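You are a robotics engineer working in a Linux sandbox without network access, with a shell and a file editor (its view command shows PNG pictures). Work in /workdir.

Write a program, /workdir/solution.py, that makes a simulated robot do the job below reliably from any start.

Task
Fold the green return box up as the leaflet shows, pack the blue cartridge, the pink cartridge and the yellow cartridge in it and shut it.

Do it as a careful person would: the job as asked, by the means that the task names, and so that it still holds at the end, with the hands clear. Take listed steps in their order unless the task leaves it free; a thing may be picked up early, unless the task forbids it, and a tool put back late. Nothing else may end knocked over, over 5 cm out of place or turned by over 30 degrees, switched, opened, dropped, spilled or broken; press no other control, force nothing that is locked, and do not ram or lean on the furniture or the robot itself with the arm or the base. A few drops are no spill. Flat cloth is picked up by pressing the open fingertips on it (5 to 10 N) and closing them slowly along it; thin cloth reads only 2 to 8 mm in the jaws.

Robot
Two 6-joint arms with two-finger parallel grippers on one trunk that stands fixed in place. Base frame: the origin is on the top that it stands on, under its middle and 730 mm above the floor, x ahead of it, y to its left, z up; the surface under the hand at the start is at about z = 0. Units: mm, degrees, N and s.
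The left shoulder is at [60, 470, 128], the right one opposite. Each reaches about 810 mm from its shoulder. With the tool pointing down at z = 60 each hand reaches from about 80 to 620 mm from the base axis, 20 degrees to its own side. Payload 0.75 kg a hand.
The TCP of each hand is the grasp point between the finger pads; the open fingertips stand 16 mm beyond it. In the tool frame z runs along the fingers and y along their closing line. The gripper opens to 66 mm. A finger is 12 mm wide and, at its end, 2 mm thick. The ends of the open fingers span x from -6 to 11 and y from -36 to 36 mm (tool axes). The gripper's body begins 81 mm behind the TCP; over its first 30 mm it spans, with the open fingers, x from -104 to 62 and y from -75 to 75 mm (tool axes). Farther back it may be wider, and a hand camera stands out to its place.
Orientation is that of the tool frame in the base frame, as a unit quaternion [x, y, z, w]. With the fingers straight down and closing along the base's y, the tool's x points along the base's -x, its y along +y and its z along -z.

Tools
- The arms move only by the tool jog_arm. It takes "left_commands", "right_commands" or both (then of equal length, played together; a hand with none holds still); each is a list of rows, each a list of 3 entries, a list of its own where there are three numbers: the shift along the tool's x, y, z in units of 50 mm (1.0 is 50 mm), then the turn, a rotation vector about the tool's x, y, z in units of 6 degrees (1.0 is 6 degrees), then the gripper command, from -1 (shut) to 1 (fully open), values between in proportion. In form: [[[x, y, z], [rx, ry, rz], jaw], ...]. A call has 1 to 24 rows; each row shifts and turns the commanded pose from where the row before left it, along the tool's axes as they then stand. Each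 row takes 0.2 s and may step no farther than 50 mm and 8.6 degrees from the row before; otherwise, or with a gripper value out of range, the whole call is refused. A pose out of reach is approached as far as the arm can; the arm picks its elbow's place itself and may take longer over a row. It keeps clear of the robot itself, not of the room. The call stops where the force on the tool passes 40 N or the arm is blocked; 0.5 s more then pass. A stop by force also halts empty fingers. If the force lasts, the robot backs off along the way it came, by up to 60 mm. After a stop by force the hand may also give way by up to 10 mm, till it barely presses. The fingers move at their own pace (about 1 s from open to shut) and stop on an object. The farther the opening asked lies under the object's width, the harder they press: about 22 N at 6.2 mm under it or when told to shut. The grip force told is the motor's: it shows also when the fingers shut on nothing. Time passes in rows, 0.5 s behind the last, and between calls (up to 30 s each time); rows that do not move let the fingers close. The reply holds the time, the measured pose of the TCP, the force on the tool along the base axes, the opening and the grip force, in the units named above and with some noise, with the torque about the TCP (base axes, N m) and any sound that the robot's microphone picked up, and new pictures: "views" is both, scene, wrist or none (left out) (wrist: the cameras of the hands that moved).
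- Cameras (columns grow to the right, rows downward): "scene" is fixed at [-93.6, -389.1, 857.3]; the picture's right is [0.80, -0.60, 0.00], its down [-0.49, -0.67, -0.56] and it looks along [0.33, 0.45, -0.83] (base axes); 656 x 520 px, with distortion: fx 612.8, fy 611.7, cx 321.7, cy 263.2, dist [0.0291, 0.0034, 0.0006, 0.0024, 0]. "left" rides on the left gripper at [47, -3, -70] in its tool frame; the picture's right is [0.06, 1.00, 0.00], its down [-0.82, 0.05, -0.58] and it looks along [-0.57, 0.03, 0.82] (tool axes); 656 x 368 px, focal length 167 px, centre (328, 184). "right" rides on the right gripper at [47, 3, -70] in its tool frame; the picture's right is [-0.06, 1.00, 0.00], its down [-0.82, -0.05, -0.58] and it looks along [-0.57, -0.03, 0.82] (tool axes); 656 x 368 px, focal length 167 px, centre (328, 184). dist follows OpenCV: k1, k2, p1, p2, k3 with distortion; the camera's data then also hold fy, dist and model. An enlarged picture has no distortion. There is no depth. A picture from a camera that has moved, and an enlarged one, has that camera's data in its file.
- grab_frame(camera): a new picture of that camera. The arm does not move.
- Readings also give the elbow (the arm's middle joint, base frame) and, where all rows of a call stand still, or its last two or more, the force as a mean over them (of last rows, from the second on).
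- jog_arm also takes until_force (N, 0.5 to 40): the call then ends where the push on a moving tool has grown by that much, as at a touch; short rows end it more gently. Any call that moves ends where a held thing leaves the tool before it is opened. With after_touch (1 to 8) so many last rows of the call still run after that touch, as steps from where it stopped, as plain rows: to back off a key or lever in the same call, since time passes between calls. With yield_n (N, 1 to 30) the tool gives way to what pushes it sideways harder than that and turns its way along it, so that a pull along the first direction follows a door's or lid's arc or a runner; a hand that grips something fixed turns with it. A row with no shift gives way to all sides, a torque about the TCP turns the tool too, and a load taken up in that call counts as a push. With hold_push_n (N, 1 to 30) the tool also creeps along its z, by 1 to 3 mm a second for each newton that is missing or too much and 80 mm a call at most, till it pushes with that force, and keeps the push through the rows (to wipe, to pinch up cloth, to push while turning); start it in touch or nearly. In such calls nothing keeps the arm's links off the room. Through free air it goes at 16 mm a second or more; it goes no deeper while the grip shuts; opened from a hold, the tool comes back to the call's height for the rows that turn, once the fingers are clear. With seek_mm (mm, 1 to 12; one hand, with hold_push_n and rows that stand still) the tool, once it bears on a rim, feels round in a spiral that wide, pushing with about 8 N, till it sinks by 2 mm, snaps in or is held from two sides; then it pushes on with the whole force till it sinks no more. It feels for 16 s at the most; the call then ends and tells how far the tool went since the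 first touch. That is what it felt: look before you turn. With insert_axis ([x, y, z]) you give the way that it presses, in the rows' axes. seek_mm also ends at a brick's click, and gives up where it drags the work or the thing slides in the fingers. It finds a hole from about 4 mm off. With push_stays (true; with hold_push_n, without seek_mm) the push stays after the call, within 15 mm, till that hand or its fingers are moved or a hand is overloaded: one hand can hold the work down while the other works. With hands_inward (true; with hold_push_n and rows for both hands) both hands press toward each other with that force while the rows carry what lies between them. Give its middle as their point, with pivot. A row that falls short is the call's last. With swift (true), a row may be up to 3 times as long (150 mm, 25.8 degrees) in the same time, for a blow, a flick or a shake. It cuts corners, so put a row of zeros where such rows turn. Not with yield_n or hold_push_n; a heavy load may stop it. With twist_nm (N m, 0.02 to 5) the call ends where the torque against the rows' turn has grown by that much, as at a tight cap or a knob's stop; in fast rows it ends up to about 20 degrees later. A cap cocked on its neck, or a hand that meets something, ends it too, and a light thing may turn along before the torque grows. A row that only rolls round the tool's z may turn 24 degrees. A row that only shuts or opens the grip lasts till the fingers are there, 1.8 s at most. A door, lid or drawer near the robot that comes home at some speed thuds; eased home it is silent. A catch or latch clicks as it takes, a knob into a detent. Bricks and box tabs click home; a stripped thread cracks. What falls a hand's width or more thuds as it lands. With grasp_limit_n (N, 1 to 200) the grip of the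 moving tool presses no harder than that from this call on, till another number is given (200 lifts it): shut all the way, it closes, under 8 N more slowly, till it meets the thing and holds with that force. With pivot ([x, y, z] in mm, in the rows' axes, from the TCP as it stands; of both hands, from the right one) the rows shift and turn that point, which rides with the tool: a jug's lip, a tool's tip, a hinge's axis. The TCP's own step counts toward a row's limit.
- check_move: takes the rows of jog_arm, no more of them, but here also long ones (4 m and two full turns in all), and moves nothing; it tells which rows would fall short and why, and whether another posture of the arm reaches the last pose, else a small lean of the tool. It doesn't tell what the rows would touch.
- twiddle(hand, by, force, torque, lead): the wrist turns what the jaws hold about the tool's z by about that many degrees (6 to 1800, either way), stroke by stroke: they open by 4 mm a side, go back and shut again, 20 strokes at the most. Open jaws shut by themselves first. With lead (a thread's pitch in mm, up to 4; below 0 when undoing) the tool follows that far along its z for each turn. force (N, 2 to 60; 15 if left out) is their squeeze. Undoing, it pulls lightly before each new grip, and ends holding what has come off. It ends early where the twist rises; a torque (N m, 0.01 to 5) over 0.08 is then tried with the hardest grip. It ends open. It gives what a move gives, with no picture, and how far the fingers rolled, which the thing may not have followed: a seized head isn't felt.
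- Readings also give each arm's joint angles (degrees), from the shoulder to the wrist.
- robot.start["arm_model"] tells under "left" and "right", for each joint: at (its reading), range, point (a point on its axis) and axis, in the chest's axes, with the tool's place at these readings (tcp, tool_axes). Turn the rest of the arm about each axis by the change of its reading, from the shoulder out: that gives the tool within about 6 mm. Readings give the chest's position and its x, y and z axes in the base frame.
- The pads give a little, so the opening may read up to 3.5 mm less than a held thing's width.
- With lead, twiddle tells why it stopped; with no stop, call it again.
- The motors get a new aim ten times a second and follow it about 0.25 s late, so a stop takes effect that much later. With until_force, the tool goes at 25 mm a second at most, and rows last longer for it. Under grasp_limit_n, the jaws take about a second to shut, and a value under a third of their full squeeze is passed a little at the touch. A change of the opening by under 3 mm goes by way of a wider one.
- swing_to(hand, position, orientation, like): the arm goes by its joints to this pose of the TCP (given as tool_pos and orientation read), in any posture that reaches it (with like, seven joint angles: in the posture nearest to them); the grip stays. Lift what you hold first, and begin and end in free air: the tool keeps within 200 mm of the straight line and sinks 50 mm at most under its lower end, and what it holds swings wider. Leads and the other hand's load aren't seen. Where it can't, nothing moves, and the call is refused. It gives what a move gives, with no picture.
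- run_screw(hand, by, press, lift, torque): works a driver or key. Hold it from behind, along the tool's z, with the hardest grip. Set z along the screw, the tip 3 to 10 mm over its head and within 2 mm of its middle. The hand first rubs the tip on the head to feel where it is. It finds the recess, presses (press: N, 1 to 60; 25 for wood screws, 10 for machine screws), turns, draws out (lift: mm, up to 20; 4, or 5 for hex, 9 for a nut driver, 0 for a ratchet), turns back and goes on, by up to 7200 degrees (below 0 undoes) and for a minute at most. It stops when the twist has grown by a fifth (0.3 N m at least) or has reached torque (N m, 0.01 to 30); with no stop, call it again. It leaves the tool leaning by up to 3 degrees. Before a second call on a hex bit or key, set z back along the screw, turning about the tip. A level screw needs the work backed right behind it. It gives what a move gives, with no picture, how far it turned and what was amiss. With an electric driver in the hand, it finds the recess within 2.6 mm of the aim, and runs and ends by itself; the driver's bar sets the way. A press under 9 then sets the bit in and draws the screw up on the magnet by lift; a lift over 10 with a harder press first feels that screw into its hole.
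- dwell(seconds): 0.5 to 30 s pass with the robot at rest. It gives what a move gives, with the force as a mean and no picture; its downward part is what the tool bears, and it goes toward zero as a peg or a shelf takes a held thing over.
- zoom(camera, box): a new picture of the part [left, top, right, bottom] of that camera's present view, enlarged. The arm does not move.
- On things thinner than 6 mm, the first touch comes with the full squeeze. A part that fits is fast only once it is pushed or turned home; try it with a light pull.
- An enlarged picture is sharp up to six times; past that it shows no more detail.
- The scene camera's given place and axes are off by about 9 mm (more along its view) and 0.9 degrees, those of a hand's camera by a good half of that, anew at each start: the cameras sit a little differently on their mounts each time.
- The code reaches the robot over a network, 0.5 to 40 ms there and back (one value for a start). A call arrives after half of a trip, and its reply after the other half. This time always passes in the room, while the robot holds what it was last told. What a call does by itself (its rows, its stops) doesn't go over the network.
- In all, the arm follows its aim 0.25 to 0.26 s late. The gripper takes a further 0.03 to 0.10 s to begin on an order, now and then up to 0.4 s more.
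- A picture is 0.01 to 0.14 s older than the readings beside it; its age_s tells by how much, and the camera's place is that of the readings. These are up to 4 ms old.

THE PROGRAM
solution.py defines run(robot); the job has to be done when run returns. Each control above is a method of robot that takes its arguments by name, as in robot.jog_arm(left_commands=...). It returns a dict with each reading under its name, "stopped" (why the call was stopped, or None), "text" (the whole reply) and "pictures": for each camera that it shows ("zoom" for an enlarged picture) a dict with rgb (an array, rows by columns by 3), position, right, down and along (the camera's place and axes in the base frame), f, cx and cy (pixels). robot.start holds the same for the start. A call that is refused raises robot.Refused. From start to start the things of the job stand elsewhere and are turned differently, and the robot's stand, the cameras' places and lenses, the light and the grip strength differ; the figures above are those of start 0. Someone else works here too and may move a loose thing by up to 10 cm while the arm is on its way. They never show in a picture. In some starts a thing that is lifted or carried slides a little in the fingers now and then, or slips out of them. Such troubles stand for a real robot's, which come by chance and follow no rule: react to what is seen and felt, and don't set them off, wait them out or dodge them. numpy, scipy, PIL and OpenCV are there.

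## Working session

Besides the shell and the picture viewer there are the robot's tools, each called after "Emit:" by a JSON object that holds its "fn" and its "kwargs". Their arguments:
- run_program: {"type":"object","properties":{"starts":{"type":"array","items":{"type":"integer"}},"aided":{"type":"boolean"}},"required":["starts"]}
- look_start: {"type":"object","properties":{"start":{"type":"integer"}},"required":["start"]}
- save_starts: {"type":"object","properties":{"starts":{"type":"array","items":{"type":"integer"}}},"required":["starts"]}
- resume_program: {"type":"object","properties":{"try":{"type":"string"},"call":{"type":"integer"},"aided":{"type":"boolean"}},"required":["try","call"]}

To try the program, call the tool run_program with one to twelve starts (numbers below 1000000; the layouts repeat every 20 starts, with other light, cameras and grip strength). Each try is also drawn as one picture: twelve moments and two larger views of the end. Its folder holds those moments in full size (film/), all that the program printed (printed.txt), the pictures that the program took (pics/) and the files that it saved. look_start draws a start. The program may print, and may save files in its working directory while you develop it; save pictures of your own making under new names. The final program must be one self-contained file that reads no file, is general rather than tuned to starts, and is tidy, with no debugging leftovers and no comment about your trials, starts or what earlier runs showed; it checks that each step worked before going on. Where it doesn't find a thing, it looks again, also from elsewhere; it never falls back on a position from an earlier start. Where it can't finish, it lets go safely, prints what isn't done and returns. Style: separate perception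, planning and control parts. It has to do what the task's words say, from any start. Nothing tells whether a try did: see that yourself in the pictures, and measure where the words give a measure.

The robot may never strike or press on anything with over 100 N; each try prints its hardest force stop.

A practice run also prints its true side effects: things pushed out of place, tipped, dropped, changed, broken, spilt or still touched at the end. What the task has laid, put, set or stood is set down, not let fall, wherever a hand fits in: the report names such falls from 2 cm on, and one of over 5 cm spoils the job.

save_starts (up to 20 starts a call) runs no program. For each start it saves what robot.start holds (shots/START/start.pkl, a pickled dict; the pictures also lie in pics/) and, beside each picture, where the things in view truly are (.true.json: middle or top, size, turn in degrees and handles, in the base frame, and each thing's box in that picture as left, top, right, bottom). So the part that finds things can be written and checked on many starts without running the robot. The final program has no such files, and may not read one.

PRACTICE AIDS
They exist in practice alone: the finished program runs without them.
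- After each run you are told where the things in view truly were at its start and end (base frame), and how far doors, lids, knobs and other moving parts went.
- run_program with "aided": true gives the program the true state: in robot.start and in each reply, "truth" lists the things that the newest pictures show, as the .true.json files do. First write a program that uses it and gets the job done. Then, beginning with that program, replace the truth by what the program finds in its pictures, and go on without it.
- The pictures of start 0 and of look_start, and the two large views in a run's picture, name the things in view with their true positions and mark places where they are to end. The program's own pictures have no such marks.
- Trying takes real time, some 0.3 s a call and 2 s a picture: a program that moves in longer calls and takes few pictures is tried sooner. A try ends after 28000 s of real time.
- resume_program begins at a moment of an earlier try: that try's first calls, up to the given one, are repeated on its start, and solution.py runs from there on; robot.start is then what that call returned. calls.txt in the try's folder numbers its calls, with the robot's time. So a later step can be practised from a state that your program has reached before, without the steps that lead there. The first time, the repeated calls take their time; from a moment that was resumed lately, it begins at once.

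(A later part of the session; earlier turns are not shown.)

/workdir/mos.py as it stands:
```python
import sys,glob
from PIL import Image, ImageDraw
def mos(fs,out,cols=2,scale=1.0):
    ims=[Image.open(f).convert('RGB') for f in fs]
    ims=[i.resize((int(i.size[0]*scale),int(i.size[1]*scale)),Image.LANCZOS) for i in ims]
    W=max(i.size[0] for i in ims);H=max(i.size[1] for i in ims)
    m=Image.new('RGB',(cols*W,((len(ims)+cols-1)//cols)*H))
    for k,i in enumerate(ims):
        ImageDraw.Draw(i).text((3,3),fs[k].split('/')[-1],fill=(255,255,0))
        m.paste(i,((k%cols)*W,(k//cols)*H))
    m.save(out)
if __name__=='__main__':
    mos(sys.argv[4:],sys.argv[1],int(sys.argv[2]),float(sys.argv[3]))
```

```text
truly, at the end (base frame, mm): green return box middle [210.0, 68.0, 2.0], turned -175.0 degrees; green return box inside top [211.0, 67.0, 3.0], turned -175.0 degrees; guide post middle [269.0, 591.0, 43.0], turned 90.0 degrees; guide post middle [221.0, 591.0, 43.0], turned 90.0 degrees; guide post middle [269.0, 639.0, 43.0], turned 90.0 degrees; guide post middle [221.0, 639.0, 43.0], turned 90.0 degrees; wing nut middle [335.0, 615.0, 12.0], turned -90.0 degrees; wing nut middle [390.0, 615.0, 12.0], turned -90.0 degrees; green return box wall top middle [205.0, 127.0, 59.0], turned to 91.5 degrees (shut 90.0, open 0.0); bale marker middle [450.0, 615.0, 9.0], turned -90.0 degrees; green return box front wall middle [205.0, 130.0, 31.0], turned to 89.5 degrees (shut 90.0, open 0.0); green return box lid flap middle [206.0, 118.0, 29.0], turned to 84.7 degrees (shut 90.0, open 0.0); green return box left side middle [292.0, 75.0, 31.0], turned to 89.9 degrees (shut 90.0, open 0.0); green return box left lid wing middle [287.0, 70.0, 35.0], turned to 92.7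 degrees (shut 90.0, open 0.0); green return box lid middle [211.0, 61.0, 56.0], turned to 95.1 degrees (shut 90.0, open 0.0); green return box right lid wing middle [135.0, 57.0, 36.0], turned to 92.7 degrees (shut 90.0, open 0.0)
truly, parts that move: green return box back wall turns from 90 (shut) to 0 (open) degrees: -0 at the start, -2.2 to 90.5 on the way, 88.1 at the end; green return box left back ear turns from 90 (shut) to 0 (open) degrees: 0 at the start, -49.5 to 163.1 on the way, 90.5 at the end; green return box lid turns from 90 (shut) to 0 (open) degrees: -0 at the start, -0.3 to 95.1 on the way, 95.1 at the end; green return box left lid wing turns from 90 (shut) to 0 (open) degrees: 0 at the start, 0 to 159.6 on the way, 92.7 at the end; green return box right lid wing turns from 90 (shut) to 0 (open) degrees: 0 at the start, 0 to 158.8 on the way, 92.7 at the end; green return box left side turns from 90 (shut) to 0 (open) degrees: -0 at the start, -0 to 152.5 on the way, 89.9 at the end; green return box lid flap turns from 90 (shut) to 0 (open) degrees: -0 at the start, -0 to 119.5 on the way, 84.7 at the end; green return box right back ear turns from 90 (shut) to 0 (open) degrees: 0 at the start, -27.9 to 158.2 on the way, 90.3 at the end
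done

start 47: the program ran to its end; ended at 1348 s after 841 calls; force stops 0; side effects: none; picture: runs/077_start47/film.png
truly, at the start (base frame, mm): green return box middle [170.0, 201.0, 2.0], turned 1.0 degrees; blue cartridge middle [228.0, -38.0, 8.0], turned -15.0 degrees; green return box inside top [170.0, 203.0, 3.0], turned 1.0 degrees; pink cartridge middle [249.0, -238.0, 8.0], turned -133.0 degrees; yellow cartridge middle [379.0, -103.0, 8.0], turned -108.0 degrees; green return box inner wall middle [173.0, 46.0, 2.0], turned to -0.0 degrees (shut 90.0, open 0.0); green return box right front ear middle [282.0, 116.0, 2.0], turned to -0.0 degrees (shut 90.0, open 0.0); green return box right side middle [281.0, 203.0, 2.0], turned to -0.0 degrees (shut 90.0, open 0.0); green return box wall top middle [173.0, 78.0, 2.0], turned to -0.0 degrees (shut 90.0, open 0.0); green return box right back ear middle [279.0, 291.0, 2.0], turned to 0.0 degrees (shut 90.0, open 0.0); green return box front wall middle [172.0, 110.0, 2.0], turned to -0.0 degrees (shut 90.0, open 0.0); green return box back wall middle [168.0, 292.0, 2.0], turned to -0.0 degrees (shut 90.0, open 0.0); green return box right lid wing middle [264.0, 382.0, 2.0], turned to 0.0 degrees (shut 90.0, open 0.0); leaflet middle [568.0, 192.0, 133.0], turned -91.0 degrees; green return box lid middle [166.0, 377.0, 2.0], turned to -0.0 degrees (shut 90.0, open 0.0); green return box left side middle [59.0, 199.0, 2.0], turned to -0.0 degrees (shut 90.0, open 0.0)
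truly, at the end (base frame, mm): green return box middle [225.0, -58.0, 2.0], turned 1.0 degrees; green return box inside top [225.0, -57.0, 3.0], turned 1.0 degrees; guide post middle [219.0, 641.0, 43.0], turned 90.0 degrees; guide post middle [171.0, 641.0, 43.0], turned 90.0 degrees; guide post middle [219.0, 689.0, 43.0], turned 90.0 degrees; wing nut middle [285.0, 665.0, 12.0], turned -90.0 degrees; wing nut middle [340.0, 665.0, 12.0], turned -90.0 degrees; green return box wall top middle [226.0, -117.0, 59.0], turned to 93.6 degrees (shut 90.0, open 0.0); guide post middle [171.0, 689.0, 43.0], turned 90.0 degrees; green return box front wall middle [226.0, -120.0, 31.0], turned to 89.5 degrees (shut 90.0, open 0.0); bale marker middle [400.0, 665.0, 9.0], turned -90.0 degrees; green return box inner wall middle [226.0, -113.0, 30.0], turned to 85.7 degrees (shut 90.0, open 0.0); green return box lid flap middle [226.0, -108.0, 30.0], turned to 85.0 degrees (shut 90.0, open 0.0); green return box left front ear middle [174.0, -118.0, 31.0], turned to 89.6 degrees (shut 90.0, open 0.0); leaflet middle [568.0, 192.0, 133.0], turned -91.0 degrees; green return box lid middle [224.0, -51.0, 57.0], turned to 94.8 degrees (shut 90.0, open 0.0)
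truly, parts that move: green return box inner wall turns from 90 (shut) to 0 (open) degrees: -0 at the start, -0.1 to 108.8 on the way, 85.7 at the end; green return box right front ear turns from 90 (shut) to 0 (open) degrees: -0 at the start, -55.7 to 146.6 on the way, 89.6 at the end; green return box right side turns from 90 (shut) to 0 (open) degrees: -0 at the start, -0 to 154.2 on the way, 89.9 at the end; green return box wall top turns from 90 (shut) to 0 (open) degrees: -0 at the start, -0.9 to 99.2 on the way, 93.6 at the end; green return box right back ear turns from 90 (shut) to 0 (open) degrees: 0 at the start, -55.7 to 159.1 on the way, 89.6 at the end; green return box front wall turns from 90 (shut) to 0 (open) degrees: -0 at the start, -0.5 to 90.5 on the way, 89.5 at the end; green return box back wall turns from 90 (shut) to 0 (open) degrees: -0 at the start, -0.8 to 90.5 on the way, 88 at the end; green return box right lid wing turns from 90 (shut) to 0 (open) degrees: 0 at the start, 0 to 159.5 on the way, 94.1 at the end
done

start 49: the program ran to its end; ended at 1447 s after 899 calls; force stops 0; side effects: none; picture: runs/077_start49/film.png
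truly, at the start (base frame, mm): green return box middle [288.0, 145.0, 2.0], turned -12.0 degrees; blue cartridge middle [138.0, -47.0, 8.0], turned 5.0 degrees; green return box inside top [288.0, 147.0, 3.0], turned -12.0 degrees; pink cartridge middle [329.0, -310.0, 8.0], turned -168.0 degrees; yellow cartridge middle [185.0, -206.0, 8.0], turned 171.0 degrees; green return box right side middle [396.0, 122.0, 2.0], turned to -0.0 degrees (shut 90.0, open 0.0); green return box front wall middle [269.0, 57.0, 2.0], turned to -0.0 degrees (shut 90.0, open 0.0); green return box right front ear middle [378.0, 37.0, 2.0], turned to -0.0 degrees (shut 90.0, open 0.0); green return box wall top middle [262.0, 25.0, 2.0], turned to -0.0 degrees (shut 90.0, open 0.0); green return box back wall middle [307.0, 234.0, 2.0], turned to -0.0 degrees (shut 90.0, open 0.0); green return box right back ear middle [414.0, 208.0, 2.0], turned to 0.0 degrees (shut 90.0, open 0.0); green return box inner wall middle [255.0, -6.0, 2.0], turned to -0.0 degrees (shut 90.0, open 0.0); green return box left side middle [179.0, 168.0, 2.0], turned to -0.0 degrees (shut 90.0, open 0.0); leaflet middle [566.0, 114.0, 133.0], turned -102.0 degrees; green return box left front ear middle [161.0, 83.0, 2.0], turned to -0.0 degrees (shut 90.0, open 0.0); green return box left back ear middle [198.0, 254.0, 2.0], turned to 0.0 degrees (shut 90.0, open 0.0)
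truly, at the end (base frame, mm): green return box middle [205.0, -67.0, 2.0], turned -4.0 degrees; green return box inside top [206.0, -65.0, 3.0], turned -4.0 degrees; guide post middle [269.0, 541.0, 43.0], turned 90.0 degrees; guide post middle [221.0, 541.0, 43.0], turned 90.0 degrees; guide post middle [269.0, 589.0, 43.0], turned 90.0 degrees; guide post middle [221.0, 589.0, 43.0], turned 90.0 degrees; wing nut middle [335.0, 565.0, 12.0], turned -90.0 degrees; wing nut middle [390.0, 565.0, 12.0], turned -90.0 degrees; bale marker middle [450.0, 565.0, 9.0], turned -90.0 degrees; green return box wall top middle [201.0, -125.0, 59.0], turned to 91.7 degrees (shut 90.0, open 0.0); green return box front wall middle [201.0, -129.0, 31.0], turned to 89.5 degrees (shut 90.0, open 0.0); green return box inner wall middle [201.0, -121.0, 31.0], turned to 87.6 degrees (shut 90.0, open 0.0); green return box lid flap middle [202.0, -117.0, 30.0], turned to 85.3 degrees (shut 90.0, open 0.0); green return box left front ear middle [149.0, -121.0, 31.0], turned to 89.6 degrees (shut 90.0, open 0.0); green return box right side middle [287.0, -73.0, 31.0], turned to 89.9 degrees (shut 90.0, open 0.0); green return box right lid wing middle [281.0, -68.0, 36.0], turned to 93.6 degrees (shut 90.0, open 0.0)
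truly, parts that move: green return box right side turns from 90 (shut) to 0 (open) degrees: -0 at the start, -0 to 156.3 on the way, 89.9 at the end; green return box front wall turns from 90 (shut) to 0 (open) degrees: -0 at the start, -0.2 to 90.5 on the way, 89.5 at the end; green return box right front ear turns from 90 (shut) to 0 (open) degrees: -0 at the start, -62.7 to 146.5 on the way, 89.6 at the end; green return box wall top turns from 90 (shut) to 0 (open) degrees: -0 at the start, -0.4 to 98 on the way, 91.7 at the end; green return box back wall turns from 90 (shut) to 0 (open) degrees: -0 at the start, -0.8 to 90.5 on the way, 88 at the end; green return box right back ear turns from 90 (shut) to 0 (open) degrees: 0 at the start, -62.7 to 159.8 on the way, 90.7 at the end; green return box inner wall turns from 90 (shut) to 0 (open) degrees: -0 at the start, -0 to 109.8 on the way, 87.6 at the end; green return box left side turns from 90 (shut) to 0 (open) degrees: -0 at the start, -0 to 151.9 on the way, 89.8 at the end
done

start 50: the program ran to its end; ended at 1762 s after 1154 calls; force stops 0; side effects: none; picture: runs/077_start50/film.png
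truly, at the start (base frame, mm): green return box middle [146.0, 195.0, 2.0], turned 22.0 degrees; blue cartridge middle [137.0, -206.0, 8.0], turned 113.0 degrees; green return box inside top [145.0, 196.0, 3.0], turned 22.0 degrees; pink cartridge middle [268.0, -20.0, 8.0], turned 158.0 degrees; yellow cartridge middle [174.0, -74.0, 8.0], turned 20.0 degrees; leaflet middle [448.0, 250.0, 133.0], turned -92.0 degrees; green return box inner wall middle [205.0, 51.0, 2.0], turned to -0.0 degrees (shut 90.0, open 0.0); green return box wall top middle [192.0, 81.0, 2.0], turned to -0.0 degrees (shut 90.0, open 0.0); green return box right front ear middle [281.0, 155.0, 2.0], turned to -0.0 degrees (shut 90.0, open 0.0); green return box right side middle [249.0, 236.0, 2.0], turned to -0.0 degrees (shut 90.0, open 0.0); green return box right back ear middle [215.0, 317.0, 2.0], turned to 0.0 degrees (shut 90.0, open 0.0); green return box front wall middle [180.0, 111.0, 2.0], turned to -0.0 degrees (shut 90.0, open 0.0); green return box right lid wing middle [169.0, 397.0, 2.0], turned to 0.0 degrees (shut 90.0, open 0.0); green return box left front ear middle [77.0, 72.0, 2.0], turned to -0.0 degrees (shut 90.0, open 0.0); green return box back wall middle [112.0, 279.0, 2.0], turned to -0.0 degrees (shut 90.0, open 0.0); green return box lid middle [80.0, 358.0, 2.0], turned to -0.0 degrees (shut 90.0, open 0.0)
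truly, at the end (base frame, mm): green return box middle [217.0, -55.0, 2.0], turned 0.0 degrees; green return box inside top [217.0, -53.0, 3.0], turned 0.0 degrees; leaflet middle [448.0, 250.0, 133.0], turned -92.0 degrees; wing nut middle [240.0, 665.0, 12.0], turned -90.0 degrees; bale marker middle [300.0, 665.0, 9.0], turned -90.0 degrees; wing nut middle [185.0, 665.0, 12.0], turned -90.0 degrees; green return box wall top middle [216.0, -113.0, 60.0], turned to 90.5 degrees (shut 90.0, open 0.0); guide post middle [71.0, 641.0, 43.0], turned 90.0 degrees; green return box front wall middle [216.0, -116.0, 31.0], turned to 89.5 degrees (shut 90.0, open 0.0); green return box inner wall middle [216.0, -109.0, 31.0], turned to 88.8 degrees (shut 90.0, open 0.0); green return box lid flap middle [216.0, -105.0, 30.0], turned to 85.4 degrees (shut 90.0, open 0.0); green return box left front ear middle [165.0, -113.0, 30.0], turned to 89.6 degrees (shut 90.0, open 0.0); guide post middle [71.0, 689.0, 43.0], turned 90.0 degrees; green return box lid middle [217.0, -48.0, 57.0], turned to 94.4 degrees (shut 90.0, open 0.0); green return box right side middle [298.0, -55.0, 31.0], turned to 89.9 degrees (shut 90.0, open 0.0); green return box right lid wing middle [292.0, -50.0, 36.0], turned to 93.9 degrees (shut 90.0, open 0.0)
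truly, parts that move: green return box inner wall turns from 90 (shut) to 0 (open) degrees: -0 at the start, -0 to 110.2 on the way, 88.8 at the end; green return box wall top turns from 90 (shut) to 0 (open) degrees: -0 at the start, -0.2 to 96.8 on the way, 90.5 at the end; green return box right front ear turns from 90 (shut) to 0 (open) degrees: -0 at the start, -59.6 to 145.1 on the way, 89.6 at the end; green return box right side turns from 90 (shut) to 0 (open) degrees: -0 at the start, -0 to 155.1 on the way, 89.9 at the end; green return box right back ear turns from 90 (shut) to 0 (open) degrees: 0 at the start, -59.5 to 159.4 on the way, 90.7 at the end; green return box front wall turns from 90 (shut) to 0 (open) degrees: -0 at the start, -0.5 to 90.5 on the way, 89.5 at the end; green return box right lid wing turns from 90 (shut) to 0 (open) degrees: 0 at the start, 0 to 162.7 on the way, 93.9 at the end; green return box left front ear turns from 90 (shut) to 0 (open) degrees: -0 at the start, -49.1 to 145.9 on the way, 89.6 at the end
done

start 52: the program ran to its end; ended at 1481 s after 948 calls; force stops 0; side effects: none; picture: runs/077_start52/film.png
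truly, at the start (base frame, mm): green return box middle [221.0, 225.0, 2.0], turned 69.0 degrees; blue cartridge middle [154.0, 15.0, 8.0], turned -103.0 degrees; green return box inside top [220.0, 226.0, 3.0], turned 69.0 degrees; pink cartridge middle [243.0, -45.0, 8.0], turned 45.0 degrees; yellow cartridge middle [302.0, -203.0, 8.0], turned -94.0 degrees; green return box left front ear middle [263.0, 91.0, 2.0], turned to -0.0 degrees (shut 90.0, open 0.0); green return box front wall middle [306.0, 193.0, 2.0], turned to -0.0 degrees (shut 90.0, open 0.0); green return box wall top middle [336.0, 181.0, 2.0], turned to -0.0 degrees (shut 90.0, open 0.0); green return box left side middle [181.0, 122.0, 2.0], turned to -0.0 degrees (shut 90.0, open 0.0); leaflet middle [513.0, 152.0, 133.0], turned -91.0 degrees; green return box inner wall middle [366.0, 169.0, 2.0], turned to -0.0 degrees (shut 90.0, open 0.0); green return box right front ear middle [343.0, 297.0, 2.0], turned to -0.0 degrees (shut 90.0, open 0.0); green return box right side middle [261.0, 329.0, 2.0], turned to -0.0 degrees (shut 90.0, open 0.0); green return box back wall middle [136.0, 258.0, 2.0], turned to -0.0 degrees (shut 90.0, open 0.0); green return box left back ear middle [100.0, 154.0, 2.0], turned to 0.0 degrees (shut 90.0, open 0.0); green return box right back ear middle [179.0, 360.0, 2.0], turned to 0.0 degrees (shut 90.0, open 0.0)
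truly, at the end (base frame, mm): green return box middle [178.0, -62.0, 2.0], turned -9.0 degrees; green return box inside top [178.0, -60.0, 3.0], turned -9.0 degrees; guide post middle [169.0, 641.0, 43.0], turned 90.0 degrees; guide post middle [121.0, 641.0, 43.0], turned 90.0 degrees; wing nut middle [290.0, 665.0, 12.0], turned -90.0 degrees; wing nut middle [235.0, 665.0, 12.0], turned -90.0 degrees; bale marker middle [350.0, 665.0, 9.0], turned -90.0 degrees; guide post middle [169.0, 689.0, 43.0], turned 90.0 degrees; green return box wall top middle [169.0, -119.0, 60.0], turned to 89.5 degrees (shut 90.0, open 0.0); guide post middle [121.0, 689.0, 43.0], turned 90.0 degrees; green return box front wall middle [168.0, -123.0, 31.0], turned to 89.5 degrees (shut 90.0, open 0.0); green return box inner wall middle [169.0, -115.0, 31.0], turned to 89.8 degrees (shut 90.0, open 0.0); green return box lid flap middle [170.0, -111.0, 29.0], turned to 85.0 degrees (shut 90.0, open 0.0); leaflet middle [516.0, 151.0, 133.0], turned -91.0 degrees; green return box right side middle [258.0, -75.0, 31.0], turned to 89.9 degrees (shut 90.0, open 0.0); green return box right lid wing middle [253.0, -69.0, 36.0], turned to 94.5 degrees (shut 90.0, open 0.0)
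truly, parts that move: green return box left front ear turns from 90 (shut) to 0 (open) degrees: -0 at the start, -42.1 to 147.7 on the way, 89.6 at the end; green return box front wall turns from 90 (shut) to 0 (open) degrees: -0 at the start, -0.3 to 90.5 on the way, 89.5 at the end; green return box wall top turns from 90 (shut) to 0 (open) degrees: -0 at the start, -0.3 to 96.9 on the way, 89.5 at the end; green return box left side turns from 90 (shut) to 0 (open) degrees: -0 at the start, -0 to 150.3 on the way, 89.9 at the end; green return box inner wall turns from 90 (shut) to 0 (open) degrees: -0 at the start, -0 to 108.8 on the way, 89.8 at the end; green return box right front ear turns from 90 (shut) to 0 (open) degrees: -0 at the start, -61.8 to 147.9 on the way, 89.6 at the end; green return box right side turns from 90 (shut) to 0 (open) degrees: -0 at the start, -0 to 156 on the way, 89.9 at the end; green return box back wall turns from 90 (shut) to 0 (open) degrees: -0 at the start, -0.7 to 90.5 on the way, 88.1 at the end
done

start 54: the program ran to its end; ended at 1525 s after 995 calls; force stops 0; side effects: none; picture: runs/077_start54/film.png
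truly, at the start (base frame, mm): green return box middle [228.0, 49.0, 2.0], turned 32.0 degrees; blue cartridge middle [240.0, -210.0, 8.0], turned 145.0 degrees; green return box inside top [227.0, 51.0, 3.0], turned 32.0 degrees; pink cartridge middle [201.0, -347.0, 8.0], turned 20.0 degrees; yellow cartridge middle [339.0, -371.0, 8.0], turned 88.0 degrees; guide post middle [269.0, 491.0, 43.0], turned 90.0 degrees; wing nut middle [390.0, 515.0, 12.0], turned -90.0 degrees; guide post middle [269.0, 539.0, 43.0], turned 90.0 degrees; bale marker middle [450.0, 515.0, 9.0], turned -90.0 degrees; wing nut middle [335.0, 515.0, 12.0], turned -90.0 degrees; guide post middle [221.0, 491.0, 43.0], turned 90.0 degrees; guide post middle [221.0, 539.0, 43.0], turned 90.0 degrees; green return box inner wall middle [309.0, -83.0, 2.0], turned to -0.0 degrees (shut 90.0, open 0.0); green return box right lid wing middle [216.0, 253.0, 2.0], turned to 0.0 degrees (shut 90.0, open 0.0); green return box wall top middle [293.0, -55.0, 2.0], turned to -0.0 degrees (shut 90.0, open 0.0); green return box left front ear middle [180.0, -84.0, 2.0], turned to -0.0 degrees (shut 90.0, open 0.0)
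truly, at the end (base frame, mm): green return box middle [222.0, -63.0, 2.0], turned 2.0 degrees; green return box inside top [222.0, -62.0, 3.0], turned 2.0 degrees; guide post middle [269.0, 491.0, 43.0], turned 90.0 degrees; guide post middle [221.0, 491.0, 43.0], turned 90.0 degrees; guide post middle [269.0, 539.0, 43.0], turned 90.0 degrees; guide post middle [221.0, 539.0, 43.0], turned 90.0 degrees; wing nut middle [335.0, 515.0, 12.0], turned -90.0 degrees; wing nut middle [390.0, 515.0, 12.0], turned -90.0 degrees; bale marker middle [450.0, 515.0, 9.0], turned -90.0 degrees; green return box wall top middle [224.0, -122.0, 59.0], turned to 91.4 degrees (shut 90.0, open 0.0); green return box front wall middle [224.0, -125.0, 31.0], turned to 89.5 degrees (shut 90.0, open 0.0); green return box inner wall middle [224.0, -118.0, 31.0], turned to 87.9 degrees (shut 90.0, open 0.0); green return box lid flap middle [224.0, -114.0, 31.0], turned to 85.8 degrees (shut 90.0, open 0.0); green return box lid middle [222.0, -56.0, 58.0], turned to 94.0 degrees (shut 90.0, open 0.0); green return box right side middle [304.0, -61.0, 31.0], turned to 89.8 degrees (shut 90.0, open 0.0); green return box right lid wing middle [298.0, -57.0, 37.0], turned to 93.3 degrees (shut 90.0, open 0.0)
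truly, parts that move: green return box inner wall turns from 90 (shut) to 0 (open) degrees: -0 at the start, -0 to 110.1 on the way, 87.9 at the end; green return box right lid wing turns from 90 (shut) to 0 (open) degrees: 0 at the start, 0 to 161.8 on the way, 93.3 at the end; green return box wall top turns from 90 (shut) to 0 (open) degrees: -0 at the start, -0.8 to 97 on the way, 91.4 at the end; green return box left front ear turns from 90 (shut) to 0 (open) degrees: -0 at the start, -56.5 to 146.7 on the way, 89.6 at the end; green return box lid flap turns from 90 (shut) to 0 (open) degrees: -0 at the start, -0 to 123.6 on the way, 85.8 at the end; green return box right back ear turns from 90 (shut) to 0 (open) degrees: 0 at the start, -56.5 to 160.5 on the way, 90.1 at the end; green return box lid turns from 90 (shut) to 0 (open) degrees: -0 at the start, -0.1 to 94.1 on the way, 94 at the end; green return box back wall turns from 90 (shut) to 0 (open) degrees: -0 at the start, -0.7 to 90.5 on the way, 88.3 at the end
done

start 55: the program ran to its end; ended at 1126 s after 697 calls; force stops 0; side effects: none; picture: runs/077_start55/film.png
truly, at the start (base frame, mm): green return box middle [88.0, 271.0, 2.0], turned 0.0 degrees; blue cartridge middle [124.0, -195.0, 8.0], turned -71.0 degrees; pink cartridge middle [228.0, -220.0, 8.0], turned -2.0 degrees; yellow cartridge middle [152.0, -39.0, 8.0], turned 16.0 degrees; leaflet middle [423.0, 99.0, 133.0], turned -98.0 degrees; green return box right front ear middle [198.0, 183.0, 2.0], turned to -0.0 degrees (shut 90.0, open 0.0); green return box right side middle [199.0, 270.0, 2.0], turned to -0.0 degrees (shut 90.0, open 0.0); green return box right back ear middle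 [199.0, 358.0, 2.0], turned to 0.0 degrees (shut 90.0, open 0.0); green return box front wall middle [88.0, 180.0, 2.0], turned to -0.0 degrees (shut 90.0, open 0.0); green return box wall top middle [88.0, 147.0, 2.0], turned to -0.0 degrees (shut 90.0, open 0.0); green return box inner wall middle [87.0, 115.0, 2.0], turned to -0.0 degrees (shut 90.0, open 0.0); green return box right lid wing middle [186.0, 449.0, 2.0], turned to 0.0 degrees (shut 90.0, open 0.0); green return box back wall middle [88.0, 361.0, 2.0], turned to -0.0 degrees (shut 90.0, open 0.0); green return box lid middle [89.0, 447.0, 2.0], turned to -0.0 degrees (shut 90.0, open 0.0); green return box left front ear middle [-23.0, 183.0, 2.0], turned to -0.0 degrees (shut 90.0, open 0.0); green return box left side middle [-23.0, 271.0, 2.0], turned to -0.0 degrees (shut 90.0, open 0.0)
truly, at the end (base frame, mm): green return box middle [189.0, -9.0, 2.0], turned 11.0 degrees; blue cartridge middle [427.0, -315.0, 8.0], turned -180.0 degrees; green return box inside top [189.0, -7.0, 3.0], turned 11.0 degrees; pink cartridge middle [428.0, -422.0, 8.0], turned 0.0 degrees; yellow cartridge middle [422.0, -211.0, 8.0], turned 0.0 degrees; green return box lid flap middle [138.0, 243.0, 2.0], turned to 0.2 degrees (shut 90.0, open 0.0); green return box right lid wing middle [249.0, 186.0, 2.0], turned to 0.4 degrees (shut 90.0, open 0.0); bale marker middle [300.0, 665.0, 9.0], turned -90.0 degrees; wing nut middle [240.0, 665.0, 12.0], turned -90.0 degrees; wing nut middle [185.0, 665.0, 12.0], turned -90.0 degrees; green return box lid middle [154.0, 164.0, 2.0], turned to 0.1 degrees (shut 90.0, open 0.0); green return box wall top middle [208.0, -105.0, 49.0], turned to 56.0 degrees (shut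 90.0, open 0.0); green return box inner wall middle [205.0, -88.0, 76.0], turned to 19.3 degrees (shut 90.0, open 0.0); leaflet middle [423.0, 99.0, 133.0], turned -98.0 degrees; green return box front wall middle [205.0, -88.0, 24.0], turned to 49.4 degrees (shut 90.0, open 0.0); green return box right back ear middle [230.0, 58.0, 32.0], turned to 92.0 degrees (shut 90.0, open 0.0)
truly, parts that move: green return box right front ear turns from 90 (shut) to 0 (open) degrees: -0 at the start, -27.9 to 150.3 on the way, 88.5 at the end; green return box right side turns from 90 (shut) to 0 (open) degrees: -0 at the start, -0 to 146.9 on the way, 87.8 at the end; green return box right back ear turns from 90 (shut) to 0 (open) degrees: 0 at the start, -27.9 to 158.9 on the way, 92 at the end; green return box front wall turns from 90 (shut) to 0 (open) degrees: -0 at the start, -0.2 to 88.9 on the way, 49.4 at the end; green return box wall top turns from 90 (shut) to 0 (open) degrees: -0 at the start, -0.9 to 95.9 on the way, 56 at the end; green return box inner wall turns from 90 (shut) to 0 (open) degrees: -0 at the start, -0.1 to 39.6 on the way, 19.3 at the end; green return box right lid wing turns from 90 (shut) to 0 (open) degrees: 0 at the start, 0 to 0.5 on the way, 0.4 at the end; green return box back wall turns from 90 (shut) to 0 (open) degrees: -0 at the start, -0.6 to 0.7 on the way, -0.1 at the end
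Stopped roll the front wall over the ears the left arm cannot reach there
```

```bash
cd /workdir; for s in 40 42 43 44 45 46 47 49 50 52 54 55; do echo "== $s"; ./lg 077_start$s | grep -a -E "TROUBLE|STOP|NOFIT|waited|rocked|again|missed|limit|! [^N]" | cut -c1-210; done
```

```text
== 40
#639 ! stopped in row 1 (left hand):  40 N  []
#639 TROUBLE stopped in row 1 (left hand):  40 N  send:1402<grip:1479<pry:1802<start_crease:1774<fold_up:2126
#681 ! stopped in row 1 (left hand):  40 N  []
#681 TROUBLE stopped in row 1 (left hand):  40 N  send:1402<grip:1479<pry:1802<start_crease:1774<fold_up:2126
== 42
== 43
#589 ! stopped in row 2 (right hand): the held thing left the tool; the commanded pose is now the measured one []
#973 TROUBLE the flap has not gone in tuck:2028<shut:2204<attempt:2078
== 44
#540 ! stopped in row 3 (right hand): the held thing left the tool; the commanded pose is now the measured one []
#975 TROUBLE the flap has not gone in tuck:2028<shut:2204<attempt:2078
#1040 TROUBLE the flap has not gone in tuck:2028<shut:2204<attempt:2078
== 45
#72 ! stopped in row 2 (left hand): the held thing left the tool; the commanded pose is now the measured one []
#72 TROUBLE stopped in row 2 (left hand): the held thing left the tool; the commanded pose is now the measured one send:1402<follow:1414<swing:1440<travel:1512<carry:1743
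#449 TROUBLE the left back ear does not stay folded bend:2122<fold_ears:2135<attempt:2078
#555 TROUBLE the left back ear does not stay folded bend:2122<fold_ears:2135<attempt:2078
#655 TROUBLE the left back ear does not stay folded bend:2122<fold_ears:2135<attempt:2078
#858 ! stopped in row 3 (right hand): the held thing left the tool; the commanded pose is now the measured one []
#1224 look2 292/685 NOFIT d[0.0 -1.5 -0.6] LF97/64
#1224 TROUBLE the box does not show as expected look:857<look:1559<approach:1539<push_lid:1994<shut:2204
#1235 look2 265/709 NOFIT d[4.0 -2.0 1.1] LF97/64
#1235 TROUBLE the box does not show as expected look:857<look:1559<approach:1539<push_lid:1994<shut:2204
#1246 look2 229/861 NOFIT d[3.6 -2.0 0.5] LF97/64
#1246 TROUBLE the box does not show as expected look:857<look:1559<approach:1539<push_lid:1994<shut:2204
#1257 look2 256/770 NOFIT d[4.0 -2.0 1.0] LF97/64
#1257 TROUBLE the box does not show as expected look:857<look:1559<approach:1539<push_lid:1994<shut:2204
#1261 STOPPED shut the lid the box does not show as expected
== 46
#606 ! stopped in row 3 (left hand): the held thing left the tool; the commanded pose is now the measured one []
#608 ! stopped in row 3 (left hand): the held thing left the tool; the commanded pose is now the measured one []
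== 47
== 49
#512 ! stopped in row 3 (right hand): the held thing left the tool; the commanded pose is now the measured one []
#514 ! stopped in row 3 (right hand): the held thing left the tool; the commanded pose is now the measured one []
== 50
#603 ! stopped in row 3 (right hand): the held thing left the tool; the commanded pose is now the measured one []
#605 ! stopped in row 3 (right hand): the held thing left the tool; the commanded pose is now the measured one []
#703 TROUBLE the tabs have not clicked home lock_front:2164<attempt:2078
== 52
#545 ! stopped in row 3 (right hand): the held thing left the tool; the commanded pose is now the measured one []
#547 ! stopped in row 3 (right hand): the held thing left the tool; the commanded pose is now the measured one []
== 54
#513 ! stopped in row 3 (right hand): the held thing left the tool; the commanded pose is now the measured one []
#515 ! stopped in row 3 (right hand): the held thing left the tool; the commanded pose is now the measured one []
#524 waited 8.6 [-1.1 4.3 0.6] T[229 65 2] WT70 IW110 RBE93 LBE92
== 55
#613 TROUBLE a move fell short send:1402<follow:1414<move:1429<rise:1475<cup:1917
#637 TROUBLE the left arm cannot reach there joints_along:1350<move:1429<go:1504<hold:1765<roll_front:2146
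#662 TROUBLE the left arm cannot reach there joints_along:1350<move:1429<go:1504<hold:1765<roll_front:2146
#687 TROUBLE the left arm cannot reach there joints_along:1350<move:1429<go:1504<hold:1765<roll_front:2146
#697 STOPPED roll the front wall over the ears the left arm cannot reach there
```

```bash
cd /workdir; ./lg 077_start55 | sed -n '/CK3/,$p' | cut -c1-200 | head -60; echo; ./lg 077_start45 | sed -n '/CK6/,$p' | grep -v cart | cut -c1-200 | head -60
```

```text
#539 CK3 turn the ears in clock 861 real 1070 T[192 -32 11] RS87 RBE92 RFE88 LBE92 LFE87
#543 look3 693/166 d[-5.3 0.2 0.2] 
#558 pry inner -1 table 2.0 card 4.4 angle -2.3 width 53.3 53.1 12.3
#565 look3 662/203 d[-5.4 1.1 -0.4] IW16/18
#569 look3 623/464 d[-6.0 1.6 -0.7] 
#575 look3 560/509 d[-7.6 1.1 -0.4] 
#592 brake 2.7 [-4.3 -0.2 -2.4] T[193 -29 11] FW6 WT94 IW17 RS86 RBE92 LS87 LBE92 LFE87
#599 look3 480/210 d[-5.3 0.6 0.4] FW8/12 WT55/55 IW18/16
#610 raised [-5.8 1.8 -1.1] T[193 -29 11] WT67 IW23 RS86 RBE92 LS87 LBE92
#613 ! None ["left hand out of reach, approached as far as the arm can: row 1 (row 1: the arm can't take that pose from this posture; short by 19.0 mm and 3.0 degre"]
#613 TROUBLE a move fell short send:1402<follow:1414<move:1429<rise:1475<cup:1917
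#626 look2 618/323 d[-5.7 0.7 0.6] FW60/49 WT78/56 IW31/19
#630 look3 740/577 d[-5.6 0.8 0.6] FW59/49 WT78/56 IW33/19
#635 look3 386/510 d[-4.7 1.0 0.6] FW59/49 WT78/56 IW33/19
#637 TROUBLE the left arm cannot reach there joints_along:1350<move:1429<go:1504<hold:1765<roll_front:2146
#650 look2 421/386 d[-6.2 0.7 0.6] FW58/49 WT77/56 IW32/19
#654 look2 450/420 d[-5.6 0.9 0.6] FW58/49 WT78/56 IW32/19
#660 look3 434/437 d[-4.9 0.6 0.5] WT79/56 IW34/19
#662 TROUBLE the left arm cannot reach there joints_along:1350<move:1429<go:1504<hold:1765<roll_front:2146
#675 look2 418/355 d[-6.6 0.4 0.5] WT78/56 IW33/19
#679 look2 464/280 d[-5.8 1.0 0.6] WT79/56 IW34/19
#685 look3 478/428 d[-5.0 0.7 0.5] WT77/56 IW32/19
#687 TROUBLE the left arm cannot reach there joints_along:1350<move:1429<go:1504<hold:1765<roll_front:2146
#697 STOPPED roll the front wall over the ears the left arm cannot reach there

#1072 CK6 fold the lid's wings and flap in clock 1661 real 2078 T[202 -59 -3] LF71 RLW95 RBE92 LLW96 LBE92
#1076 look2 510/422 d[1.2 -0.8 0.3] 
#1081 look3 689/629 d[3.2 -0.6 0.9] 
#1095 lifted 2.1 [1.5 -1.3 -0.9] T[202 -59 -3 TILT1] IW88 L12 LF55 RLW95 RBE92 LLW96 LBE92
#1102 look3 575/609 d[1.5 -0.1 0.1] BW20/-0 L1/2 LF62/64
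#1108 look3 733/630 d[2.9 -1.5 0.6] BW17/-0
#1113 look3 743/628 d[3.1 -1.5 0.6] BW16/-0
#1122 under [-1. 0.7 -1.3] F[[0 1 -6] [-1 1 14]] T[202 -60 -3] IW88 LF64 RLW95 RBE92 LLW96 LBE92
#1124 pushed [-0.3 -0.9 2.8] T[202 -60 -3] IW88 L11 LF64 RLW95 RBE92 LLW96 LBE92
#1129 look3 479/581 d[1.7 -0.8 0.3] BW46/90 L-1/1 LF98/64
#1131 CK7 raise the back wall clock 1760 real 2209 T[202 -60 -3] WT92 IW88 LF64 RLW95 RBE92 LLW96 LBE92
#1136 look3 553/550 d[2.6 -1.1 0.5] LF98/64
#1166 look3 559/543 d[2.6 -1.0 0.5] LF97/64
#1192 look2 433/543 d[2.6 -0.9 0.5] LF97/64
#1219 look2 426/538 d[2.6 -0.7 0.5] LF97/64
#1224 look2 292/685 NOFIT d[0.0 -1.5 -0.6] LF97/64
#1224 TROUBLE the box does not show as expected look:857<look:1559<approach:1539<push_lid:1994<shut:2204
#1231 look2 341/387 d[2.3 -1.8 0.4] LF97/64
#1235 look2 265/709 NOFIT d[4.0 -2.0 1.1] LF97/64
#1235 TROUBLE the box does not show as expected look:857<look:1559<approach:1539<push_lid:1994<shut:2204
#1242 look2 330/371 d[2.2 -1.9 0.3] LF97/64
#1246 look2 229/861 NOFIT d[3.6 -2.0 0.5] LF97/64
#1246 TROUBLE the box does not show as expected look:857<look:1559<approach:1539<push_lid:1994<shut:2204
#1253 look2 323/399 d[2.2 -2.0 0.3] LF97/64
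#1257 look2 256/770 NOFIT d[4.0 -2.0 1.0] LF97/64
#1257 TROUBLE the box does not show as expected look:857<look:1559<approach:1539<push_lid:1994<shut:2204
#1261 STOPPED shut the lid the box does not show as expected
```

```bash
cd /workdir; for s in 43 44 40 47; do echo "== $s"; ./lg 077_start$s | sed -n '/CK8/,$p' | grep -v -E "cart|snap" | sed -E 's/ (R|L)[SBFL][EW]?[0-9]{2,3}\b//g; s/ (FW|WT|IW)[0-9]+//g' | cut -c1-150 | head -44; done; grep -a -h " tuck " runs/077_*/log.txt | grep -a "66.5" | sed 's/  */ /g; s/\[ /[/g' | cut -c1-140
```

```text
== 43
#941 look2 416/398 d[2.0 -5.1 -0.2] 
#946 look3 494/535 d[1.3 -4.8 -0.3] 
#956 under [-0.1 -1.4 -2.8] F[[0 0 -4] [-2 -3 18]] T[209 -54 -3] BW43
#958 pushed [-2.3 -1. -3.3] T[209 -54 -3] L48
#961 lowered [-2.2 -0.9 -2.9] F[[-1 6 2] [4 5 -2]] T[209 -56 -3] L52
#963 swept [1.3 3.8 8.2] [-3. 0. -5.5] F[[0 6 4] [-2 -8 -3]] T[209 -60 -3] L49
#964 tuck [59.5 63. ] [1.9 2.2 8. ] [-3.1 -0.1 -7.5] F[[-2 8 5] [4 4 -6]] T[210 -60 -3] L54
#965 tuck [66.5 70. ] [1.3 2.7 7.8] [-4.2 0.5 -15.6] F[[-2 11 11] [4 4 0]] T[210 -64 -3] L55
#969 tuck [73.5 77. ] [-0.1 4.1 7.9] [-5.6 3.4 -24.6] F[[-3 13 14] [4 3 1]] T[212 -70 -3] L55
#973 TROUBLE the flap has not gone in tuck:2028<shut:2204<attempt:2078
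#987 look2 479/244 d[2.3 -5.0 -0.2] BW46/49 L33/30/71
#990 look2 407/403 d[1.6 -5.0 -0.1] 
#995 look3 440/579 d[1.4 -4.8 -0.1] 
#1006 under [-0.7 2.3 0.5] F[[-3 6 -1] [-2 -3 16]] T[212 -82 -3] BW49 L30
#1007 pushed [-1.5 2.2 -2.6] T[212 -82 -3] L52
#1010 lowered [-1.2 1.1 1. ] F[[-2 7 1] [3 2 -3]] T[212 -82 -3] L56
#1012 swept [-1.7 2.4 3.2] [-1.2 1.3 1.3] F[[-1 6 2] [-3 -7 -1]] T[212 -82 -3] L56
#1013 tuck [59.5 63. ] [-1.3 2.5 2.9] [-1.3 1.9 -2.4] F[[-2 9 3] [4 4 -6]] T[211 -85 -3] L60
#1014 tuck [66.5 70. ] [-1.3 1.6 1.4] [-0.9 2.2 -0.4] F[[-1 8 1] [2 3 -3]] T[211 -87 -3] BW88 L70
#1015 tuck [73.5 77. ] [-1.3 1. 0.6] [-0.8 1.1 -0. ] F[[-2 8 2] [3 4 -3]] T[211 -87 -3] BW87 L79
#1020 shut [56.5 56.5] T[210 -86 -3] L93
#1028 look2 410/428 d[2.9 -4.9 -0.2] BW84/88 L90/94/86
#1029 CK9 shut the lid clock 1595 real 1975 T[210 -86 -3] BW88 L94
== 44
#944 look2 256/36 d[4.5 3.7 0.9] 
#949 look3 434/159 d[4.6 3.4 0.9] 
#958 under [-1. -0.9 -1. ] F[[0 0 -4] [-1 -1 16]] T[208 -82 -3] BW43
#960 pushed [-2.3 -0.5 -0.9] T[208 -82 -3] L48
#963 lowered [-2.4 -0.5 -0.5] F[[-2 6 1] [4 3 0]] T[208 -84 -3] L51
#965 swept [1.7 5. 6.3] [-2.8 0.4 -1.5] F[[-1 6 4] [-3 -9 -4]] T[208 -87 -3] L50
#966 tuck [59.5 63. ] [0.8 3.6 5. ] [-4. 0.6 -6.3] F[[-2 9 6] [3 4 -4]] T[209 -89 -3] L53
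#967 tuck [66.5 70. ] [0.2 5.3 8.1] [-4.7 1.9 -12.5] F[[-2 10 10] [4 4 -3]] T[210 -93 -3] L55
#971 tuck [73.5 77. ] [-0.4 5.7 8.3] [-5.3 3.4 -21.2] F[[-2 11 15] [5 5 0]] T[210 -97 -3] L55
#975 TROUBLE the flap has not gone in tuck:2028<shut:2204<attempt:2078
#988 look2 252/156 d[4.4 4.0 1.0] BW48/48 L32/30/70
#992 look3 365/277 d[5.3 2.9 0.9] 
#1005 look3 393/487 d[5.3 2.8 1.5] 
#1009 look2 198/281 d[4.0 5.1 1.4] 
#1014 look3 364/391 d[4.7 3.5 1.2] 
#1024 under [-0.9 -0.8 -0.2] F[[-1 5 -1] [0 0 14]] T[201 -58 -4] BW49 L30
#1025 pushed [-2.2 0.1 -3. ] T[201 -58 -4] BW87 L52
#1028 lowered [-2. -1.9 0.5] F[[-2 5 1] [3 5 -3]] T[201 -58 -4] L55
#1030 swept [0.9 5.9 7.3] [-2.3 -0.1 -2.1] F[[0 6 6] [-2 -10 -4]] T[202 -60 -4] L51
#1031 tuck [59.5 63. ] [-0.5 3.4 6.7] [-3.2 0.5 -6.6] F[[-1 8 7] [3 5 -6]] T[202 -63 -4] L54
#1032 tuck [66.5 70. ] [-1.4 4.2 7.8] [-4.3 1.5 -13.7] F[[-2 9 11] [4 4 -2]] T[203 -67 -4] L55
#1036 tuck [73.5 77. ] [-2.6 5.2 7.7] [-5.3 3.2 -22.4] F[[-3 14 16] [4 2 -1]] T[204 -71 -4] L55
#1040 TROUBLE the flap has not gone in tuck:2028<shut:2204<attempt:2078
#1052 look2 284/143 d[4.2 2.9 1.2] BW49/49 L31/31/70
#1055 look2 214/294 d[4.0 4.7 1.3] 
#1060 look3 352/412 d[4.6 3.4 1.0] 
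#1068 under [-0.3 -0.6 -0.1] F[[-2 5 0] [-2 0 14]] T[203 -87 -4] BW49 L31
#1069 pushed [-1.8 -0.1 -3.1] T[203 -87 -4] BW86 L54
#1072 lowered [-0.9 -1.4 0.9] F[[-2 7 1] [2 3 -2]] T[203 -87 -4] BW88 L56
#1074 swept [0.5 5. 8.2] [-1.1 0.1 -1. ] F[[-1 4 5] [-2 -9 -4]] T[203 -87 -4] L52
#1075 tuck [59.5 63. ] [-0.3 1.8 6.4] [-1.5 -0.1 -6. ] F[[-2 8 6] [4 3 -6]] T[203 -90 -4] L54
#1076 tuck [66.5 70. ] [0.7 4.2 6.9] [-1.9 0.9 -10.1] F[[-2 9 7] [3 3 -1]] T[203 -92 -4] L58
#1080 tuck [73.5 77. ] [1.4 1.3 2.5] [-2.3 -1.9 0.8] F[[-2 7 2] [2 2 -3]] T[203 -90 -4] BW87 L77
#1085 shut [54.7 54.7] T[203 -90 -4] L94
#1093 look2 382/242 d[4.6 5.3 0.9] BW89/88 L86/94/86
#1094 CK9 shut the lid clock 1689 real 2149 T[203 -90 -4] BW88 L94
== 40
#941 look2 456/168 d[2.1 -0.9 -1.6] 
#946 look3 547/284 d[2.5 -1.4 -1.5] 
#956 under [-1. -0.5 -0.1] F[[1 1 -4] [-2 -2 13]] T[205 -53 -1] BW44
#958 pushed [-1.8 -1.7 1.6] T[205 -53 -1] L52
#961 lowered [-1.1 -1.4 2.7] F[[-2 6 1] [3 4 -2]] T[204 -55 -2] L57
#963 swept [2.9 2.7 5.8] [-1.7 -0.5 1.9] F[[-1 6 3] [-2 -7 -2]] T[205 -57 -2] L56
#964 tuck [59.5 63. ] [2.8 1.5 4.6] [-1.4 -1.3 -0.5] F[[-2 8 4] [3 5 -3]] T[205 -58 -2] L61
#965 tuck [66.5 70. ] [3. 0. 2.8] [-1.9 -1.8 1.4] F[[-2 8 2] [2 4 -2]] T[205 -59 -2] L72
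#966 tuck [73.5 77. ] [2.5 0.9 3.7] [-1.7 -2.3 0.8] F[[-2 8 2] [3 4 -3]] T[205 -59 -2] L79
#971 shut [59.4 59.4] T[205 -59 -2] L93
#979 look2 425/345 d[3.0 -1.7 -1.1] BW88/88 L85/93/87
#980 CK9 shut the lid clock 1518 real 1908 T[205 -59 -2] BW88 L93
== 47
#801 look2 388/343 d[0.4 -4.0 0.1] 
#806 look3 548/378 d[1.2 -2.8 0.3] 
#814 under [-0.7 -0.3 -0.4] F[[1 1 -4] [-2 -2 16]] T[224 -52 1] BW43
#816 pushed [-1.2 -1.2 -2.7] T[224 -52 1] L48
#819 lowered [-1.5 -0.5 -1.7] F[[-2 6 1] [4 4 -2]] T[224 -55 1] L52
#821 swept [-1.3 5.2 6.5] [-2. 0.6 -3.1] F[[-1 5 5] [-3 -8 -3]] T[224 -57 1] L51
#822 tuck [59.5 63. ] [-1.8 3.5 6. ] [-2.6 0.2 -7. ] F[[-2 8 5] [4 4 -6]] T[225 -59 2] L55
#823 tuck [66.5 70. ] [-0.6 3.4 4.9] [-2.5 1.1 -9.5] F[[-1 7 7] [4 3 -6]] T[225 -60 1] L60
#827 tuck [73.5 77. ] [-1.5 1.7 2.2] [-2.4 -1.1 -2.1] F[[-3 7 1] [3 4 -2]] T[225 -59 1] BW87 L78
#832 shut [57.7 57.6] T[225 -58 1] L94
#840 look2 396/347 d[1.0 -3.3 0.2] BW87/88 L89/95/85
#841 CK9 shut the lid clock 1348 real 1695 T[225 -58 1] BW88 L95
#965 tuck [66.5 70. ] [3. 0. 2.8] [-1.9 -1.8 1.4] F[[-2 8 2] [2 4 -2]] T[205 -59 -2] IW88 L72 LF122 RLW94 RBE94 LLW94
#909 tuck [66.5 70. ] [-1.9 0.6 1.2] [-0.5 -2.2 0.9] F[[-2 8 1] [3 4 -2]] T[231 -65 1] BW87 L73 LF116 RLW93 RBE93 LLW94
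#965 tuck [66.5 70. ] [1.3 2.7 7.8] [-4.2 0.5 -15.6] F[[-2 11 11] [4 4 0]] T[210 -64 -3] L55 LF107 RLW92 RBE92 LBE92
#1014 tuck [66.5 70. ] [-1.3 1.6 1.4] [-0.9 2.2 -0.4] F[[-1 8 1] [2 3 -3]] T[211 -87 -3] BW88 L70 LF111 RLW92
#967 tuck [66.5 70. ] [0.2 5.3 8.1] [-4.7 1.9 -12.5] F[[-2 10 10] [4 4 -3]] T[210 -93 -3] WT92 IW87 L55 LF109 RLW92 RBE92
#1032 tuck [66.5 70. ] [-1.4 4.2 7.8] [-4.3 1.5 -13.7] F[[-2 9 11] [4 4 -2]] T[203 -67 -4] IW88 L55 LF109
#1076 tuck [66.5 70. ] [0.7 4.2 6.9] [-1.9 0.9 -10.1] F[[-2 9 7] [3 3 -1]] T[203 -92 -4] IW88 L58 LF110
#1013 tuck [66.5 70. ] [2.3 -2.9 7.4] [-1.5 -0.4 -8.7] F[[3 -5 0] [-1 -8 7]] T[211 71 -175] IW88 L60 LF114 RLW93 RBE92 LLW93 LBE94
#823 tuck [66.5 70. ] [-0.6 3.4 4.9] [-2.5 1.1 -9.5] F[[-1 7 7] [4 3 -6]] T[225 -60 1] WT94 IW86 L60 LF117 RLW95 LLW95 LBE92
#885 tuck [66.5 70. ] [1.2 1. 1.9] [-0.6 0.1 0.6] F[[-1 6 3] [2 3 0]] T[206 -68 -4] WT92 IW88 BW88 L72 LF117 RLW94 RBE92 LLW96 LBE92
#1140 tuck [66.5 70. ] [0.4 0.4 1.7] [-1.3 -0.7 0.9] F[[-2 7 2] [3 4 -2]] T[217 -55 0] BW88 L72 LF121 RLW94 RBE92 LLW92 LBE92
#933 tuck [66.5 70. ] [3.6 3.1 7.1] [-2.2 1.1 -7.5] F[[-1 7 6] [1 6 -2]] T[179 -64 -9] L62 LF115 RLW94 RBE93 LLW95 LBE92
#981 tuck [66.5 70. ] [-1.2 1.9 2.1] [-3.5 -2.6 3.6] F[[-2 6 1] [3 2 -1]] T[223 -65 2] IW88 BW87 L75 LF114 RLW93 RBE93 LBE92
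```

```bash
cd /workdir; P=runs/077_start44/pics; ls $P | sort -n | grep png | tail -42 | tr '\n' ' '; grep -n -a -E "zoom|grab" runs/077_start44/calls.txt | tail -42 | head -16 | cut -c1-80
```

```text
1007_zoom.png 1009_left.png 1010_right.png 1029_zoom.png 1030_left.png 1031_right.png 1033_zoom.png 1034_left.png 1035_right.png 1047_zoom.png 1048_left.png 1049_scene.png 1051_zoom.png 1052_left.png 1053_right.png 1064_zoom.png 1065_left.png 1066_right.png 1069_zoom.png 1070_left.png 1073_zoom.png 1074_left.png 1075_right.png 1094_zoom.png 1095_left.png 1096_right.png 1098_zoom.png 1099_left.png 1100_right.png 1112_zoom.png 1113_left.png 1114_scene.png 1116_zoom.png 1117_left.png 1120_zoom.png 1121_left.png 1122_right.png 1139_zoom.png 1140_left.png 1141_right.png 1154_zoom.png 1155_right.png 947:947 1443.5 s zoom
948:948 1443.6 s grab_frame
949:949 1443.7 s grab_frame
968:968 1473.0 s zoom
969:969 1473.1 s grab_frame
970:970 1473.1 s grab_frame
972:972 1474.1 s zoom
973:973 1474.2 s grab_frame
974:974 1474.2 s grab_frame
986:986 1495.8 s zoom
987:987 1495.9 s grab_frame
988:988 1505.9 s grab_frame
990:990 1520.8 s zoom
991:991 1520.8 s grab_frame
992:992 1520.9 s grab_frame
1003:1003 1533.8 s zoom
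```

```bash
cd /workdir; P=runs/077_start44/pics; python mos.py v/a.png 2 1.0 $P/1029_zoom.png $P/1033_zoom.png $P/1030_left.png $P/1031_right.png  $P/1034_left.png $P/1035_right.png
```

```text
(no output)
```

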